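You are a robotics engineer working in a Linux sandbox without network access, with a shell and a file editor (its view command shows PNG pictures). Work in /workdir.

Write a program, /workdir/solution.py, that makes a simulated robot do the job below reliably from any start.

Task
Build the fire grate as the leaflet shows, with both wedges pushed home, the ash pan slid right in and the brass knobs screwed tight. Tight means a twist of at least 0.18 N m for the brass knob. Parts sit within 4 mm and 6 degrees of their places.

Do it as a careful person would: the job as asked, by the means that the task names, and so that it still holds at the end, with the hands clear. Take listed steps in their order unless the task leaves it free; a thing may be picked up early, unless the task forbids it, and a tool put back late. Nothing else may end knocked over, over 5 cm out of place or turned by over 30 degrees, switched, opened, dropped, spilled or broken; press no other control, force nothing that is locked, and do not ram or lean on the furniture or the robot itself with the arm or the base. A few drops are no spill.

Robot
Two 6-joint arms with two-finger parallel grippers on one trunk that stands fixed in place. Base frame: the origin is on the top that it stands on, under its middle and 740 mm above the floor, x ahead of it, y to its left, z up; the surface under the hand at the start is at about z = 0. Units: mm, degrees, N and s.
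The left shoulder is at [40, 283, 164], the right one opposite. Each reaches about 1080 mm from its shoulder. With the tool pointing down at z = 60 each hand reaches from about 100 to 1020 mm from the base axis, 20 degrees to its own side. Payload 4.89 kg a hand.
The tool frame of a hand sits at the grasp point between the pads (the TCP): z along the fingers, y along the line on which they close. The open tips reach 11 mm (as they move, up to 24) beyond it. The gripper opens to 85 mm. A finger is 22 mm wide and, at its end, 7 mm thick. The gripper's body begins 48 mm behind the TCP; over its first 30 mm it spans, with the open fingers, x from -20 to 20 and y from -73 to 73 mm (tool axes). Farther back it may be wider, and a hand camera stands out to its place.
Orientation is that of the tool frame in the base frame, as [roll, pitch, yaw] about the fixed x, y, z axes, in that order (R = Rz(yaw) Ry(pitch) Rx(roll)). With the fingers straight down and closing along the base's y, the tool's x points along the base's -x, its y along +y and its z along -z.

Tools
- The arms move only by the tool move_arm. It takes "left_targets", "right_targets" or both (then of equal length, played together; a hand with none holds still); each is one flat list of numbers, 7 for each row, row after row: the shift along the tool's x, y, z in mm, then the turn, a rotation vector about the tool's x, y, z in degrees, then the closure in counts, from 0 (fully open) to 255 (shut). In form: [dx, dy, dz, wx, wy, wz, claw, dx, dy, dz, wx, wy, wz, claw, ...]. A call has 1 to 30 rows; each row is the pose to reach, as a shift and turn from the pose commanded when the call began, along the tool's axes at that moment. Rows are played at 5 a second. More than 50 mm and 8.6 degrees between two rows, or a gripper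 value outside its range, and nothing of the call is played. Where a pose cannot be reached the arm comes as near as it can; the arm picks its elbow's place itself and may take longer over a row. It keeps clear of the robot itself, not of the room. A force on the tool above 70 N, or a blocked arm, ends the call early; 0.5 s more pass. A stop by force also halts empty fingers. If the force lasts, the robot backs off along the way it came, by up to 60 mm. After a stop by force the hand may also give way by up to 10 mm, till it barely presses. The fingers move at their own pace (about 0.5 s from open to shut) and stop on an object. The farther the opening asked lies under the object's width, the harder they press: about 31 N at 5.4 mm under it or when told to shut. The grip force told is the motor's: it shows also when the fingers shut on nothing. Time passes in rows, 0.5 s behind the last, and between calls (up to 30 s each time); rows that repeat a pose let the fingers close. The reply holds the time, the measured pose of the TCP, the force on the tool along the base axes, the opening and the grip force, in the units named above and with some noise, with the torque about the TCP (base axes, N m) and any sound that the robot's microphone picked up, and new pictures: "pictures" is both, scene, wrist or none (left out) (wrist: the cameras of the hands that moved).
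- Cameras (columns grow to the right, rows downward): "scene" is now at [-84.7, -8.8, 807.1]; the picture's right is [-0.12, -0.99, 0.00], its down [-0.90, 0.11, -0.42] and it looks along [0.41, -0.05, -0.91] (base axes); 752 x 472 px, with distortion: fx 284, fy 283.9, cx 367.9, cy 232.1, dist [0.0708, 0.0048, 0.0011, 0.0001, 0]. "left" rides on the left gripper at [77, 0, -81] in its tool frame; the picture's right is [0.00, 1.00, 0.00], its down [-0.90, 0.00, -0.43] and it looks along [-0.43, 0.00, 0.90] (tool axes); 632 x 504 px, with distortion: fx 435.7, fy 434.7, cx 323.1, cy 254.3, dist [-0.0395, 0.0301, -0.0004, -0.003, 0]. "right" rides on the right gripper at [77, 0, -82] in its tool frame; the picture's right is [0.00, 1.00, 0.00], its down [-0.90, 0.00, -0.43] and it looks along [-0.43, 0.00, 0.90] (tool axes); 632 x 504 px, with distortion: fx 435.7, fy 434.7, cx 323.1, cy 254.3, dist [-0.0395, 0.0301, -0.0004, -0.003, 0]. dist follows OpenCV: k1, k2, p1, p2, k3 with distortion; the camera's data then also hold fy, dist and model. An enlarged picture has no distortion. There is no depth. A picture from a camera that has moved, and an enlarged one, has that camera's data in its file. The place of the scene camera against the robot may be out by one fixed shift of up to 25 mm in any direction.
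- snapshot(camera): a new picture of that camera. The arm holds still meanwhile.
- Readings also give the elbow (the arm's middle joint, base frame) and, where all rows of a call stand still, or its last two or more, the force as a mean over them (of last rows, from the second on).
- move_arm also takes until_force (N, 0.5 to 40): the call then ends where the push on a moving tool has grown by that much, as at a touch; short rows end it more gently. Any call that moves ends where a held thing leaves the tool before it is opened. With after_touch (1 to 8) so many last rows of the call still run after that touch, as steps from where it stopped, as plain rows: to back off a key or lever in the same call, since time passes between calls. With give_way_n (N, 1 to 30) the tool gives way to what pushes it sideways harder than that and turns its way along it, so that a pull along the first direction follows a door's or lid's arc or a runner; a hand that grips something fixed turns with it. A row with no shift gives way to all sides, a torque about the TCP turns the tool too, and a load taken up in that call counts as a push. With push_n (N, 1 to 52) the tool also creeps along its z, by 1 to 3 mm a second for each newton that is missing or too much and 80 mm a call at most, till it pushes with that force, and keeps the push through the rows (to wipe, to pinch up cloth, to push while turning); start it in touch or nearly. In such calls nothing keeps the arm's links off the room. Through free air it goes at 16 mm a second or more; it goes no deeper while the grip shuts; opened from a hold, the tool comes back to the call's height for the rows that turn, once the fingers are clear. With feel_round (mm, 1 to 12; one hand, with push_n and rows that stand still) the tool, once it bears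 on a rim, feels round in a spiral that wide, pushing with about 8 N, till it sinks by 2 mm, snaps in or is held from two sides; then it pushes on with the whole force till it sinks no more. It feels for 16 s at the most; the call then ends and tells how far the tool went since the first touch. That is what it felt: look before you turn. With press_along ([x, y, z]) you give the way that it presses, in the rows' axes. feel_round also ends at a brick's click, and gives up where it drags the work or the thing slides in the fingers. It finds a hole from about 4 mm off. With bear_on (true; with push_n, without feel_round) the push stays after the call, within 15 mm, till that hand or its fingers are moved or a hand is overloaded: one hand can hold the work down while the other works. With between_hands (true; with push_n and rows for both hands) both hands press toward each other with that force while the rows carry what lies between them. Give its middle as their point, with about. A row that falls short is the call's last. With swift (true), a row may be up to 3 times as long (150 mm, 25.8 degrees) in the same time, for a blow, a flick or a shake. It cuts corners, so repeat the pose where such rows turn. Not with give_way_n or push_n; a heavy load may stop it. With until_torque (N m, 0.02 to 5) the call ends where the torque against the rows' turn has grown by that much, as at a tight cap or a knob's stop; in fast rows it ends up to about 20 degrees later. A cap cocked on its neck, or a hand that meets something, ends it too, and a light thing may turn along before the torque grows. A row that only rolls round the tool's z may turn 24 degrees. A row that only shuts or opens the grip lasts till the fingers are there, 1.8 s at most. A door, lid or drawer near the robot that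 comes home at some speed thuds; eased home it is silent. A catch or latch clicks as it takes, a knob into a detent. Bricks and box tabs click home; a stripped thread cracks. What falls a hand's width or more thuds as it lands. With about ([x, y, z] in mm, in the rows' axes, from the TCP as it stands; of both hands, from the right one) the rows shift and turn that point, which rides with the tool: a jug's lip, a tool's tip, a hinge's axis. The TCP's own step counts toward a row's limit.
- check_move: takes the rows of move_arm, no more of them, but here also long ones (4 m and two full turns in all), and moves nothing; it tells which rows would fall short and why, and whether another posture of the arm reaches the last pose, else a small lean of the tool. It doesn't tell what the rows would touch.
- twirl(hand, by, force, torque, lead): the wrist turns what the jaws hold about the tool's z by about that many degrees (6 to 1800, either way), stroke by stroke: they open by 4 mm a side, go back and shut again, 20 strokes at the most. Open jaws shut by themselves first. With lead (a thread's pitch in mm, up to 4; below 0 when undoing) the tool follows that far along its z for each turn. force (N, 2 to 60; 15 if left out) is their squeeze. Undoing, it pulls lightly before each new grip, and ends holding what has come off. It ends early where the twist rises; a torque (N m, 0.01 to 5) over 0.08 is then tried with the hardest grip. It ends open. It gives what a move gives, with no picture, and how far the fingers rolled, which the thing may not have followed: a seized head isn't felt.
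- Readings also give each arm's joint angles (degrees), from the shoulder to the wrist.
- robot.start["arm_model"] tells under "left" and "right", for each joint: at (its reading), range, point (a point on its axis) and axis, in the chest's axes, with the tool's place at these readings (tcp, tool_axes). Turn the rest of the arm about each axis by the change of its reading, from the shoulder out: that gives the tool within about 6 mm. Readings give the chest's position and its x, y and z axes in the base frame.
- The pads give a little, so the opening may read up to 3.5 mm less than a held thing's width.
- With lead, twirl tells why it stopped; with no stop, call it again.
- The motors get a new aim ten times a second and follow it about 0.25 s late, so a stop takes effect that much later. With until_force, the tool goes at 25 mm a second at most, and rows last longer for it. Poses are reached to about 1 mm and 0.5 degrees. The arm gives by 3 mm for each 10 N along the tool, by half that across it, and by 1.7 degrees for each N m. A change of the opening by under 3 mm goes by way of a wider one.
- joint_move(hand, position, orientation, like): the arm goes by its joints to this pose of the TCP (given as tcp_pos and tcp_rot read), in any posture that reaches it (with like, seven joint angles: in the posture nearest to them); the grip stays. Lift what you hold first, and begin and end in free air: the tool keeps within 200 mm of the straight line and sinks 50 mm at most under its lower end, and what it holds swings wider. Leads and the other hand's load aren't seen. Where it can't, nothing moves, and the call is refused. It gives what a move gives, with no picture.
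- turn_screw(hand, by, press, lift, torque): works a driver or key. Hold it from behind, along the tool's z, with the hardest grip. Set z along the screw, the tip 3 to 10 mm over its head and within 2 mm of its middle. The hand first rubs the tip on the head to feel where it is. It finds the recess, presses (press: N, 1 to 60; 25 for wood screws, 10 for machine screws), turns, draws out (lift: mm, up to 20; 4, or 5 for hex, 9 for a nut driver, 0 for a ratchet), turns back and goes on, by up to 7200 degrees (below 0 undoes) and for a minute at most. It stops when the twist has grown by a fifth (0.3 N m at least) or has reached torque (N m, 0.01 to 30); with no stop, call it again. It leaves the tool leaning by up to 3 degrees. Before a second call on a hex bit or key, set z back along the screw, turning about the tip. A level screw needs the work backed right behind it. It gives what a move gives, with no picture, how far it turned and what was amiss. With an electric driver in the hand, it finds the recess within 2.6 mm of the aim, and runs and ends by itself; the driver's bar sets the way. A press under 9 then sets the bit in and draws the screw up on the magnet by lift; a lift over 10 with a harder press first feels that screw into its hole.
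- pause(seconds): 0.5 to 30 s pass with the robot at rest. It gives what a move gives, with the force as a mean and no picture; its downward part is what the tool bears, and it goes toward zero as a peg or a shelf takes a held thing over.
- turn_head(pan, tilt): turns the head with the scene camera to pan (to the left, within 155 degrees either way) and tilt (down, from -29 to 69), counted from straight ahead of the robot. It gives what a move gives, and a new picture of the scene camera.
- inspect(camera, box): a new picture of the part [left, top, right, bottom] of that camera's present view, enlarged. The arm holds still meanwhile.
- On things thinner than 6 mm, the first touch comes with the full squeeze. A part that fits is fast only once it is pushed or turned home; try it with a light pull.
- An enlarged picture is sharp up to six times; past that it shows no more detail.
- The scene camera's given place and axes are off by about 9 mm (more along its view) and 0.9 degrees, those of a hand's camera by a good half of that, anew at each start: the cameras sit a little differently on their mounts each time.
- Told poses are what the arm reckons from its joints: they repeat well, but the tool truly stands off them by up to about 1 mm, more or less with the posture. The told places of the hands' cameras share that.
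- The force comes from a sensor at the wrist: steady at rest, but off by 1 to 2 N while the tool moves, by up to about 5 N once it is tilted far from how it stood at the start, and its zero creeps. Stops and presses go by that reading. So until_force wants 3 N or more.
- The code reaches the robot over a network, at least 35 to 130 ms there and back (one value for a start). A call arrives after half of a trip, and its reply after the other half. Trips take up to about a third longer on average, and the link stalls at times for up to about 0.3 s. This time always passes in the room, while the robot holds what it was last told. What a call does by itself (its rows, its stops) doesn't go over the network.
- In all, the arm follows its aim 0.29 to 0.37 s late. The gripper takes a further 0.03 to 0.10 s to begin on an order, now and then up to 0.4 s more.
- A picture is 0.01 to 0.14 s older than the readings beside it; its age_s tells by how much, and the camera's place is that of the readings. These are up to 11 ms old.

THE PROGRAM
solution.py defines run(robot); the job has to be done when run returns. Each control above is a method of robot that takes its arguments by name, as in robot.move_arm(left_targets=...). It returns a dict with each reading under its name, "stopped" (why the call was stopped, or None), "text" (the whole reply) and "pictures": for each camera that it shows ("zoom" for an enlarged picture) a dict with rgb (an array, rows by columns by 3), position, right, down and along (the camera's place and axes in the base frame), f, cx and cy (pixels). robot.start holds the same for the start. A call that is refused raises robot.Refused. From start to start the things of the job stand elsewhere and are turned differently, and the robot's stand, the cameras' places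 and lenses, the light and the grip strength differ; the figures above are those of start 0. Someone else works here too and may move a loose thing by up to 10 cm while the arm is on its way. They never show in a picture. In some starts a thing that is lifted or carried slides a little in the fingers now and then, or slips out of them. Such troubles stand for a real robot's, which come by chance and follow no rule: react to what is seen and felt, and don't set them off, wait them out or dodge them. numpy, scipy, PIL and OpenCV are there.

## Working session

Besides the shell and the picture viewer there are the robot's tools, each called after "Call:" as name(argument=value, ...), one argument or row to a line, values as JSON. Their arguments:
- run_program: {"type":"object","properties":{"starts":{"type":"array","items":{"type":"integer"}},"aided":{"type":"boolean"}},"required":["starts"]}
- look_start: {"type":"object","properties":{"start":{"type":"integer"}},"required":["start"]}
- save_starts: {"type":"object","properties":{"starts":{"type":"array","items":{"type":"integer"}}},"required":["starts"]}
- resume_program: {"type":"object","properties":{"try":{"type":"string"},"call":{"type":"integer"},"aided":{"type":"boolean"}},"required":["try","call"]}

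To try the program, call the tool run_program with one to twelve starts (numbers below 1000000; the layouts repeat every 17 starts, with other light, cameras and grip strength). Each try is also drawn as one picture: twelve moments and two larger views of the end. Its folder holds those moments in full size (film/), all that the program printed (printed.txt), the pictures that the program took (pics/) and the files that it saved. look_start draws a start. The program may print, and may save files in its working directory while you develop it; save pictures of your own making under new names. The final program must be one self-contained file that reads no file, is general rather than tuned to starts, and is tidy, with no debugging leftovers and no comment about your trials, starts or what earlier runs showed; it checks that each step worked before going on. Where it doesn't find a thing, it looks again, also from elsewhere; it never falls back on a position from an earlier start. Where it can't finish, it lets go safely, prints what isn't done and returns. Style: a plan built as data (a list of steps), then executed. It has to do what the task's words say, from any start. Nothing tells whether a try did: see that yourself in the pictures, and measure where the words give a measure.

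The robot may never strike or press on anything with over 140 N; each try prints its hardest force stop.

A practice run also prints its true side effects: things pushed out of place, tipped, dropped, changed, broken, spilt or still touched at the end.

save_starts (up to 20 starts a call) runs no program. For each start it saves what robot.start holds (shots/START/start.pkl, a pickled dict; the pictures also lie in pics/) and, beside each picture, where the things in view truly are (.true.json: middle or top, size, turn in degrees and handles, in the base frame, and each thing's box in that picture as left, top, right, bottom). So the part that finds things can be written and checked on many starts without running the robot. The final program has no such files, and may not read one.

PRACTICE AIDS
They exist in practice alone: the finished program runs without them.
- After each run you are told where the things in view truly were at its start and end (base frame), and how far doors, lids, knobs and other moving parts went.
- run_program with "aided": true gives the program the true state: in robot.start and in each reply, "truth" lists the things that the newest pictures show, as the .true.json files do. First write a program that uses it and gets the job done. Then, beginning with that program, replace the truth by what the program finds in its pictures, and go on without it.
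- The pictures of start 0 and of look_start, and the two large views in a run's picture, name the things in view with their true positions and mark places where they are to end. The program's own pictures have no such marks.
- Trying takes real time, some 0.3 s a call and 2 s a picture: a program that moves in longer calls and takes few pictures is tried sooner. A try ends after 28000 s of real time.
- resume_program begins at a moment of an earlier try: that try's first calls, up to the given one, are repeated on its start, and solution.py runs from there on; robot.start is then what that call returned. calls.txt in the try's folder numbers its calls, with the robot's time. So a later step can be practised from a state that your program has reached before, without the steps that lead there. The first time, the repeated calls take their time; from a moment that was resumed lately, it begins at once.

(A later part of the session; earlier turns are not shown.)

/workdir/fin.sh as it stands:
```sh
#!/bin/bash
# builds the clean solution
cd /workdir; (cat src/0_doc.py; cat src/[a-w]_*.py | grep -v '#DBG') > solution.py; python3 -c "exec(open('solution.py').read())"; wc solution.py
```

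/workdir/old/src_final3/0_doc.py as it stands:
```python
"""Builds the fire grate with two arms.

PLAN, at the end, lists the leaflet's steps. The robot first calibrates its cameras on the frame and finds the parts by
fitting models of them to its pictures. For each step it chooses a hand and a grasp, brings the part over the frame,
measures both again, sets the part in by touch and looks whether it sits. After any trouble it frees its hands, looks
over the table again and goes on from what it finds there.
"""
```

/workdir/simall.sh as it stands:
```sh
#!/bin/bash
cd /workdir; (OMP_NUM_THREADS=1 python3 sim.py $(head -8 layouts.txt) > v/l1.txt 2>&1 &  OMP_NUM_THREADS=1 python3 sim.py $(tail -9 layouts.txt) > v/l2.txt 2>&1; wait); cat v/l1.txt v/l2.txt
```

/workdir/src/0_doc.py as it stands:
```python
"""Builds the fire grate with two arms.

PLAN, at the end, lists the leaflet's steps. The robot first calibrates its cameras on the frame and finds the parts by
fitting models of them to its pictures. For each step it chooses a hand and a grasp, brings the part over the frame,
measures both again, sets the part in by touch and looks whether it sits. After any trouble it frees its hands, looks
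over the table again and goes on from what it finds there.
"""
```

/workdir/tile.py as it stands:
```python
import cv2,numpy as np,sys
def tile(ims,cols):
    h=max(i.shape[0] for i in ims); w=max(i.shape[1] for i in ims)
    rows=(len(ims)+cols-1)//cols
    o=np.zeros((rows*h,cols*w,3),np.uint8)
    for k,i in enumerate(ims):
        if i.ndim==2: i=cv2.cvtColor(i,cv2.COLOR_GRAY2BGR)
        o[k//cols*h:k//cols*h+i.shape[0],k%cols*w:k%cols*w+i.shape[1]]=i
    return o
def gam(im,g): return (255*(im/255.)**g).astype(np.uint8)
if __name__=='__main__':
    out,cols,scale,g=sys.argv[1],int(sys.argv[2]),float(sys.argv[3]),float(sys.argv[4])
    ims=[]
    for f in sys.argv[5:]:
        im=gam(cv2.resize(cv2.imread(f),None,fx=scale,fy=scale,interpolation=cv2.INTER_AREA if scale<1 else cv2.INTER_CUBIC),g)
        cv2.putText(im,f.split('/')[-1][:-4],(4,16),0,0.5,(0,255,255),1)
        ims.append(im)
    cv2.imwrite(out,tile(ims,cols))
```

```bash
cd /workdir && head -12 off.py; nproc; time ./simall.sh | cut -c1-200
```

```text
import pickle,sys,time,glob,os
for f in sorted(glob.glob('/workdir/src/[a-w]_*.py')): exec(compile(open(f).read(),f,'exec'))
from tile import tile,gam
np.set_printoptions(suppress=True,precision=2,linewidth=170)
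M0=twist([77,0,-81,-20,-20,88.38])
KIN={h:Kinematics(h,(60,420*(1 if h=='left' else -1),164)) for h in HANDS}
def told(p):
    u,_,w=np.linalg.svd(np.c_[p['right'],p['down'],p['along']]); return pose(p['position'],u@w)
def load(run):
    L=pickle.load(open(f'/workdir/runs/{run}/log.pkl','rb'))
    mounts={h:Body('mount',M0.copy()) for h in HANDS}; mounts['scene']=Body('mount',told(L[0]['pic']))
    st=pickle.load(open(f'/workdir/shots/{run.split("start")[1]}/start.pkl','rb'))
2
bar 1: 0.0 mm from its place
bar 7: 0.0 mm from its place
bar 2: 0.0 mm from its place
bar 6: 0.0 mm from its place
bar 3: 0.0 mm from its place
bar 5: 0.0 mm from its place
bar 4: 0.0 mm from its place
keeper: 0.0 mm from its place
left wedge in: 0.0 mm from its place
left wedge home: 0.0 mm from its place
right wedge in: 0.0 mm from its place
right wedge home: 0.0 mm from its place
fireback: 0.0 mm from its place
ash pan in: 47.0 mm from its place
ash pan home: 0.0 mm from its place
left post: 0.0 mm from its place
right post: 0.0 mm from its place
plain rail: 0.0 mm from its place
twisted rail: 0.0 mm from its place
left knob in: 0.0 mm from its place
left knob home: 0.0 mm from its place
right knob in: 0.0 mm from its place
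right knob home: 0.0 mm from its place
017_start0 33s rows 2932 baL2 baL2 baL2 baL2 baL3 baL5 baL6 keR4 weR3 weR1 weR3 weL1 fiR1 paL1 poR1 poR1 plR3 twL7 knR1 knR1 knR1 knL1
bar 1: 0.0 mm from its place
bar 7: 0.0 mm from its place
bar 2: 0.0 mm from its place
bar 6: 0.0 mm from its place
bar 3: 0.0 mm from its place
bar 5: 0.0 mm from its place
bar 4: 0.0 mm from its place
keeper: 0.0 mm from its place
left wedge in: 0.0 mm from its place
left wedge home: 0.0 mm from its place
right wedge in: 0.0 mm from its place
right wedge home: 0.0 mm from its place
fireback: 0.0 mm from its place
ash pan in: 47.0 mm from its place
ash pan home: 0.0 mm from its place
left post: 0.0 mm from its place
right post: 0.0 mm from its place
plain rail: 0.0 mm from its place
twisted rail: 0.0 mm from its place
left knob in: 0.0 mm from its place
left knob home: 0.0 mm from its place
right knob in: 0.0 mm from its place
right knob home: 0.0 mm from its place
019_start18 52s rows 3093 baL3 baL3 baL3 baL3 baL3 baR3 baL6 keR4 weR1 weL1 weR1 weR1 fiR1 paL1 poR2 poR1 plR5 twR4 twR2 knL1 knL1 knR1 knR1
bar 1: 0.0 mm from its place
bar 7: 0.0 mm from its place
bar 2: 0.0 mm from its place
bar 6: 0.0 mm from its place
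bar 3: 0.0 mm from its place
bar 5: 0.0 mm from its place
bar 4: 0.0 mm from its place
keeper: 0.0 mm from its place
left wedge in: 0.0 mm from its place
left wedge home: 0.0 mm from its place
right wedge in: 0.0 mm from its place
right wedge home: 0.0 mm from its place
fireback: 0.0 mm from its place
ash pan in: 47.0 mm from its place
ash pan home: 0.0 mm from its place
left post: 0.0 mm from its place
right post: 0.0 mm from its place
plain rail: 0.0 mm from its place
twisted rail: 0.0 mm from its place
left knob in: 0.0 mm from its place
left knob home: 0.0 mm from its place
right knob in: 0.0 mm from its place
right knob home: 0.0 mm from its place
019_start19 34s rows 3016 baL2 baL2 baL2 baL3 baL4 baL4 baL5 keR2 weR1 weL1 weR2 weR1 fiR1 paL1 poR2 poR1 plL4 twR4 twR2 knL1 knL1 knR1 knL1
bar 1: 0.0 mm from its place
bar 7: 0.0 mm from its place
bar 2: 0.0 mm from its place
bar 6: 0.0 mm from its place
bar 3: 0.0 mm from its place
bar 5: 0.0 mm from its place
bar 4: 0.0 mm from its place
keeper: 0.0 mm from its place
left wedge in: 0.0 mm from its place
left wedge home: 0.0 mm from its place
right wedge in: 0.0 mm from its place
right wedge home: 0.0 mm from its place
fireback: 0.0 mm from its place
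ash pan in: 47.0 mm from its place
ash pan home: 0.0 mm from its place
left post: 0.0 mm from its place
right post: 0.0 mm from its place
plain rail: 0.0 mm from its place
twisted rail: 0.0 mm from its place
left knob in: 0.0 mm from its place
left knob home: 0.0 mm from its place
right knob in: 0.0 mm from its place
right knob home: 0.0 mm from its place
015_start3 31s rows 3056 baL2 baL2 baL1 baR2 baL2 baL2 baL6 keR4 weR1 weL1 weR2 weR1 fiR1 paL1 poR1 poR1 plR8 twR6 twR1 knR1 knL1 knR1 knR1
bar 1: 0.0 mm from its place
bar 7: 0.0 mm from its place
bar 2: 0.0 mm from its place
bar 6: 0.0 mm from its place
bar 3: 0.0 mm from its place
bar 5: 0.0 mm from its place
bar 4: 0.0 mm from its place
keeper: 0.0 mm from its place
left wedge in: 0.0 mm from its place
left wedge home: 0.0 mm from its place
right wedge in: 0.0 mm from its place
right wedge home: 0.0 mm from its place
fireback: 0.0 mm from its place
ash pan in: 47.0 mm from its place
ash pan home: 0.0 mm from its place
left post: 0.0 mm from its place
right post: 0.0 mm from its place
plain rail: 0.0 mm from its place
twisted rail: 0.0 mm from its place
left knob in: 0.0 mm from its place
left knob home: 0.0 mm from its place
right knob in: 0.0 mm from its place
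right knob home: 0.0 mm from its place
019_start21 48s rows 3114 baR2 baL2 baL2 baL2 baL2 baL10 baR10 keR4 weR1 weR2 weR4 weR3 weL1 fiR1 paL2 poR1 poR1 plL5 twL12 twL2 knR1 knR1 knR1 knR1
bar 1: 0.0 mm from its place
bar 7: 0.0 mm from its place
bar 2: 0.0 mm from its place
bar 6: 0.0 mm from its place
bar 3: 0.0 mm from its place
bar 5: 0.0 mm from its place
bar 4: 0.0 mm from its place
keeper: 0.0 mm from its place
left wedge in: 0.0 mm from its place
left wedge home: 0.0 mm from its place
right wedge in: 0.0 mm from its place
right wedge home: 0.0 mm from its place
fireback: 0.0 mm from its place
ash pan in: 47.0 mm from its place
ash pan home: 0.0 mm from its place
left post: 0.0 mm from its place
right post: 0.0 mm from its place
plain rail: 0.0 mm from its place
twisted rail: 0.0 mm from its place
left knob in: 0.0 mm from its place
left knob home: 0.0 mm from its place
right knob in: 0.0 mm from its place
right knob home: 0.0 mm from its place
019_start22 36s rows 3029 baL2 baL2 baL1 baL2 baL3 baL3 baL3 keR4 weR2 weL1 weR3 weR1 fiR1 paL1 poR2 poR1 plR4 twR3 twR2 knL1 knL1 knR1 knR1
bar 1: 0.0 mm from its place
bar 7: 0.0 mm from its place
bar 2: 0.0 mm from its place
bar 6: 0.0 mm from its place
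bar 3: 0.0 mm from its place
bar 5: 0.0 mm from its place
bar 4: 0.0 mm from its place
keeper: 0.0 mm from its place
left wedge in: 0.0 mm from its place
left wedge home: 0.0 mm from its place
right wedge in: 0.0 mm from its place
right wedge home: 0.0 mm from its place
fireback: 0.0 mm from its place
ash pan in: 47.0 mm from its place
ash pan home: 0.0 mm from its place
left post: 0.0 mm from its place
right post: 0.0 mm from its place
plain rail: 0.0 mm from its place
twisted rail: 0.0 mm from its place
left knob in: 0.0 mm from its place
left knob home: 0.0 mm from its place
right knob in: 0.0 mm from its place
right knob home: 0.0 mm from its place
017_start6 49s rows 3164 baL2 baL2 baL2 baL2 baL3 baL8 baL9 keR2 weL2 weL2 weL5 weL1 fiR2 knL1 paL1 poR2 poR1 plL12 plR2 twR9 twR2 knR2 knR3 knL1 knL1
bar 1: 0.0 mm from its place
bar 7: 0.0 mm from its place
bar 2: 0.0 mm from its place
bar 6: 0.0 mm from its place
bar 3: 0.0 mm from its place
bar 5: 0.0 mm from its place
bar 4: 0.0 mm from its place
keeper: 0.0 mm from its place
left wedge in: 0.0 mm from its place
left wedge home: 0.0 mm from its place
right wedge in: 0.0 mm from its place
right wedge home: 0.0 mm from its place
fireback: 0.0 mm from its place
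ash pan in: 47.0 mm from its place
ash pan home: 0.0 mm from its place
left post: 0.0 mm from its place
right post: 0.0 mm from its place
plain rail: 0.0 mm from its place
twisted rail: 0.0 mm from its place
left knob in: 0.0 mm from its place
left knob home: 0.0 mm from its place
right knob in: 0.0 mm from its place
right knob home: 0.0 mm from its place
019_start7 112s rows 3002 baL3 baL3 baL5 baL5 baL2 baR6 baR6 keR4 weR1 weL1 weR1 weR1 fiR1 paL1 poR1 poR1 plR7 twR4 twR2 knR1 knL1 knR1 knR1
bar 1: 0.0 mm from its place
bar 7: 0.0 mm from its place
bar 2: 0.0 mm from its place
bar 6: 0.0 mm from its place
bar 3: 0.0 mm from its place
bar 5: 0.0 mm from its place
bar 4: 0.0 mm from its place
keeper: 0.0 mm from its place
left wedge in: 0.0 mm from its place
left wedge home: 0.0 mm from its place
right wedge in: 0.0 mm from its place
right wedge home: 0.0 mm from its place
fireback: 0.0 mm from its place
ash pan in: 47.0 mm from its place
ash pan home: 0.0 mm from its place
left post: 0.0 mm from its place
right post: 0.0 mm from its place
plain rail: 0.0 mm from its place
twisted rail: 0.0 mm from its place
left knob in: 0.0 mm from its place
left knob home: 0.0 mm from its place
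right knob in: 0.0 mm from its place
right knob home: 0.0 mm from its place
019_start25 63s rows 3065 baL2 baL2 baL1 baL2 baL3 baL3 baL5 keR2 weL1 weL1 weR2 weR1 fiR1 paL1 poR2 poR1 plR10 plR2 twR1 knL2 knL1 knR1 knL1
bar 1: 0.0 mm from its place
bar 7: 0.0 mm from its place
bar 2: 0.0 mm from its place
bar 6: 0.0 mm from its place
bar 3: 0.0 mm from its place
bar 5: 0.0 mm from its place
bar 4: 0.0 mm from its place
keeper: 0.0 mm from its place
left wedge in: 0.0 mm from its place
left wedge home: 0.0 mm from its place
right wedge in: 0.0 mm from its place
right wedge home: 0.0 mm from its place
fireback: 0.0 mm from its place
ash pan in: 47.0 mm from its place
ash pan home: 0.0 mm from its place
left post: 0.0 mm from its place
right post: 0.0 mm from its place
plain rail: 0.0 mm from its place
twisted rail: 0.0 mm from its place
left knob in: 0.0 mm from its place
left knob home: 0.0 mm from its place
right knob in: 0.0 mm from its place
right knob home: 0.0 mm from its place
019_start9 33s rows 3052 baL2 baL2 baL2 baL2 baL3 baL4 baL8 keR2 weR1 weL1 weR2 weR1 fiR1 twR4 paL1 poR2 poR1 plR4 twR1 knR2 knL1 knR3 knR1
bar 1: 0.0 mm from its place
bar 7: 0.0 mm from its place
bar 2: 0.0 mm from its place
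bar 6: 0.0 mm from its place
bar 3: 0.0 mm from its place
bar 5: 0.0 mm from its place
bar 4: 0.0 mm from its place
keeper: 0.0 mm from its place
left wedge in: 0.0 mm from its place
left wedge home: 0.0 mm from its place
right wedge in: 0.0 mm from its place
right wedge home: 0.0 mm from its place
fireback: 0.0 mm from its place
ash pan in: 47.0 mm from its place
ash pan home: 0.0 mm from its place
left post: 0.0 mm from its place
right post: 0.0 mm from its place
plain rail: 0.0 mm from its place
twisted rail: 0.0 mm from its place
left knob in: 0.0 mm from its place
left knob home: 0.0 mm from its place
right knob in: 0.0 mm from its place
right knob home: 0.0 mm from its place
019_start27 48s rows 2872 baL2 baL2 baL2 baL2 baL3 baL5 baL6 keR4 weR3 weL1 weR2 weR1 fiR1 paL1 poR2 poR1 plR2 twR3 knL1 knL1 knL1 knL1
bar 1: 0.0 mm from its place
bar 7: 0.0 mm from its place
bar 2: 0.0 mm from its place
bar 6: 0.0 mm from its place
bar 3: 0.0 mm from its place
bar 5: 0.0 mm from its place
bar 4: 0.0 mm from its place
keeper: 0.0 mm from its place
left wedge in: 0.0 mm from its place
left wedge home: 0.0 mm from its place
right wedge in: 0.0 mm from its place
right wedge home: 0.0 mm from its place
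fireback: 0.0 mm from its place
ash pan in: 47.0 mm from its place
ash pan home: 0.0 mm from its place
left post: 0.0 mm from its place
right post: 0.0 mm from its place
plain rail: 0.0 mm from its place
twisted rail: 0.0 mm from its place
left knob in: 0.0 mm from its place
left knob home: 0.0 mm from its place
right knob in: 0.0 mm from its place
right knob home: 0.0 mm from its place
019_start11 40s rows 3165 baL2 baL2 baL1 baL2 baR3 baR5 baR7 keR4 weR3 weL1 weR3 weR3 weR1 fiR1 paL1 poR1 poR1 plL4 twR6 twL4 knR1 knL1 knR1 knR1
bar 1: 0.0 mm from its place
bar 7: 0.0 mm from its place
bar 2: 0.0 mm from its place
bar 6: 0.0 mm from its place
bar 3: 0.0 mm from its place
bar 5: 0.0 mm from its place
bar 4: 0.0 mm from its place
keeper: 0.0 mm from its place
left wedge in: 0.0 mm from its place
left wedge home: 0.0 mm from its place
right wedge in: 0.0 mm from its place
right wedge home: 0.0 mm from its place
fireback: 0.0 mm from its place
ash pan in: 47.0 mm from its place
ash pan home: 0.0 mm from its place
left post: 0.0 mm from its place
right post: 0.0 mm from its place
plain rail: 0.0 mm from its place
twisted rail: 0.0 mm from its place
left knob in: 0.0 mm from its place
left knob home: 0.0 mm from its place
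right knob in: 0.0 mm from its place
right knob home: 0.0 mm from its place
019_start29 29s rows 2832 baL2 baL2 baL2 baL2 baL3 baL2 baL4 keR2 weR3 weL1 weR4 weR1 fiR1 paL1 poR2 poR1 plR3 twR4 knL2 knL1 knR1 knR1
bar 1: 0.0 mm from its place
bar 7: 0.0 mm from its place
bar 2: 0.0 mm from its place
bar 6: 0.0 mm from its place
bar 3: 0.0 mm from its place
bar 5: 0.0 mm from its place
bar 4: 0.0 mm from its place
keeper: 0.0 mm from its place
left wedge in: 0.0 mm from its place
left wedge home: 0.0 mm from its place
right wedge in: 0.0 mm from its place
right wedge home: 0.0 mm from its place
fireback: 0.0 mm from its place
ash pan in: 47.0 mm from its place
ash pan home: 0.0 mm from its place
left post: 0.0 mm from its place
right post: 0.0 mm from its place
plain rail: 0.0 mm from its place
twisted rail: 0.0 mm from its place
left knob in: 0.0 mm from its place
left knob home: 0.0 mm from its place
right knob in: 0.0 mm from its place
right knob home: 0.0 mm from its place
017_start13 32s rows 3046 baL2 baL2 baL2 baL2 baL2 baL2 baR7 keR2 weL1 weR1 weR8 weL1 fiR2 paL1 poR1 poR1 plR3 twL6 knR1 knL1 knR2 knL1 knL1
bar 1: 0.0 mm from its place
bar 7: 0.0 mm from its place
bar 2: 0.0 mm from its place
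bar 6: 0.0 mm from its place
bar 3: 0.0 mm from its place
bar 5: 0.0 mm from its place
bar 4: 0.0 mm from its place
keeper: 0.0 mm from its place
left wedge in: 0.0 mm from its place
left wedge home: 0.0 mm from its place
right wedge in: 0.0 mm from its place
right wedge home: 0.0 mm from its place
fireback: 0.0 mm from its place
ash pan in: 47.0 mm from its place
ash pan home: 0.0 mm from its place
left post: 0.0 mm from its place
right post: 0.0 mm from its place
plain rail: 0.0 mm from its place
twisted rail: 0.0 mm from its place
left knob in: 0.0 mm from its place
left knob home: 0.0 mm from its place
right knob in: 0.0 mm from its place
right knob home: 0.0 mm from its place
015_start14 50s rows 2928 baL2 baL2 baL1 baL2 baL3 baL3 baL3 keR2 weR2 weL1 weR4 weR2 weR1 fiR1 paL1 poR1 poR1 plR3 twR2 knL1 knL1 knR1 knL1
bar 1: 0.0 mm from its place
bar 7: 0.0 mm from its place
bar 2: 0.0 mm from its place
bar 6: 0.0 mm from its place
bar 3: 0.0 mm from its place
bar 5: 0.0 mm from its place
bar 4: 0.0 mm from its place
keeper: 0.0 mm from its place
left wedge in: 0.0 mm from its place
left wedge home: 0.0 mm from its place
right wedge in: 0.0 mm from its place
right wedge home: 0.0 mm from its place
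fireback: 0.0 mm from its place
ash pan in: 47.0 mm from its place
ash pan home: 0.0 mm from its place
left post: 0.0 mm from its place
right post: 0.0 mm from its place
plain rail: 0.0 mm from its place
twisted rail: 0.0 mm from its place
left knob in: 0.0 mm from its place
left knob home: 0.0 mm from its place
right knob in: 0.0 mm from its place
right knob home: 0.0 mm from its place
019_start15 53s rows 2844 baL2 baL2 baR2 baL3 baL3 baL4 baL4 keR2 weR1 weL1 weL1 weR1 fiR1 paL1 poR2 poR1 plR4 twL4 knL1 knL1 knR1 knL1
bar 1: 0.0 mm from its place
bar 7: 0.0 mm from its place
bar 2: 0.0 mm from its place
bar 6: 0.0 mm from its place
bar 3: 0.0 mm from its place
bar 5: 0.0 mm from its place
bar 4: 0.0 mm from its place
keeper: 0.0 mm from its place
left wedge in: 0.0 mm from its place
left wedge home: 0.0 mm from its place
right wedge in: 0.0 mm from its place
right wedge home: 0.0 mm from its place
fireback: 0.0 mm from its place
ash pan in: 47.0 mm from its place
ash pan home: 0.0 mm from its place
left post: 0.0 mm from its place
right post: 0.0 mm from its place
plain rail: 0.0 mm from its place
twisted rail: 0.0 mm from its place
left knob in: 0.0 mm from its place
left knob home: 0.0 mm from its place
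right knob in: 0.0 mm from its place
right knob home: 0.0 mm from its place
019_start16 39s rows 2919 baL2 baL2 baL1 baL2 baL2 baL2 baL2 keR4 weR1 weL1 weR1 weR1 fiR1 paL1 poR2 poR1 plR7 twL5 knL1 knL1 knR1 knL1
real	6m37.543s
user	12m58.680s
sys	0m0.210s
```

```bash
cd /workdir && sed -i 's#cat v/l1.txt v/l2.txt#cat v/l1.txt v/l2.txt | grep -v "from its place"#' simall.sh && ./fin.sh && awk 'length>120' solution.py; cp solution.py old/solution_final4.py; cp -r src old/src_final4
```

```text
  2357  14686 120036 solution.py
```

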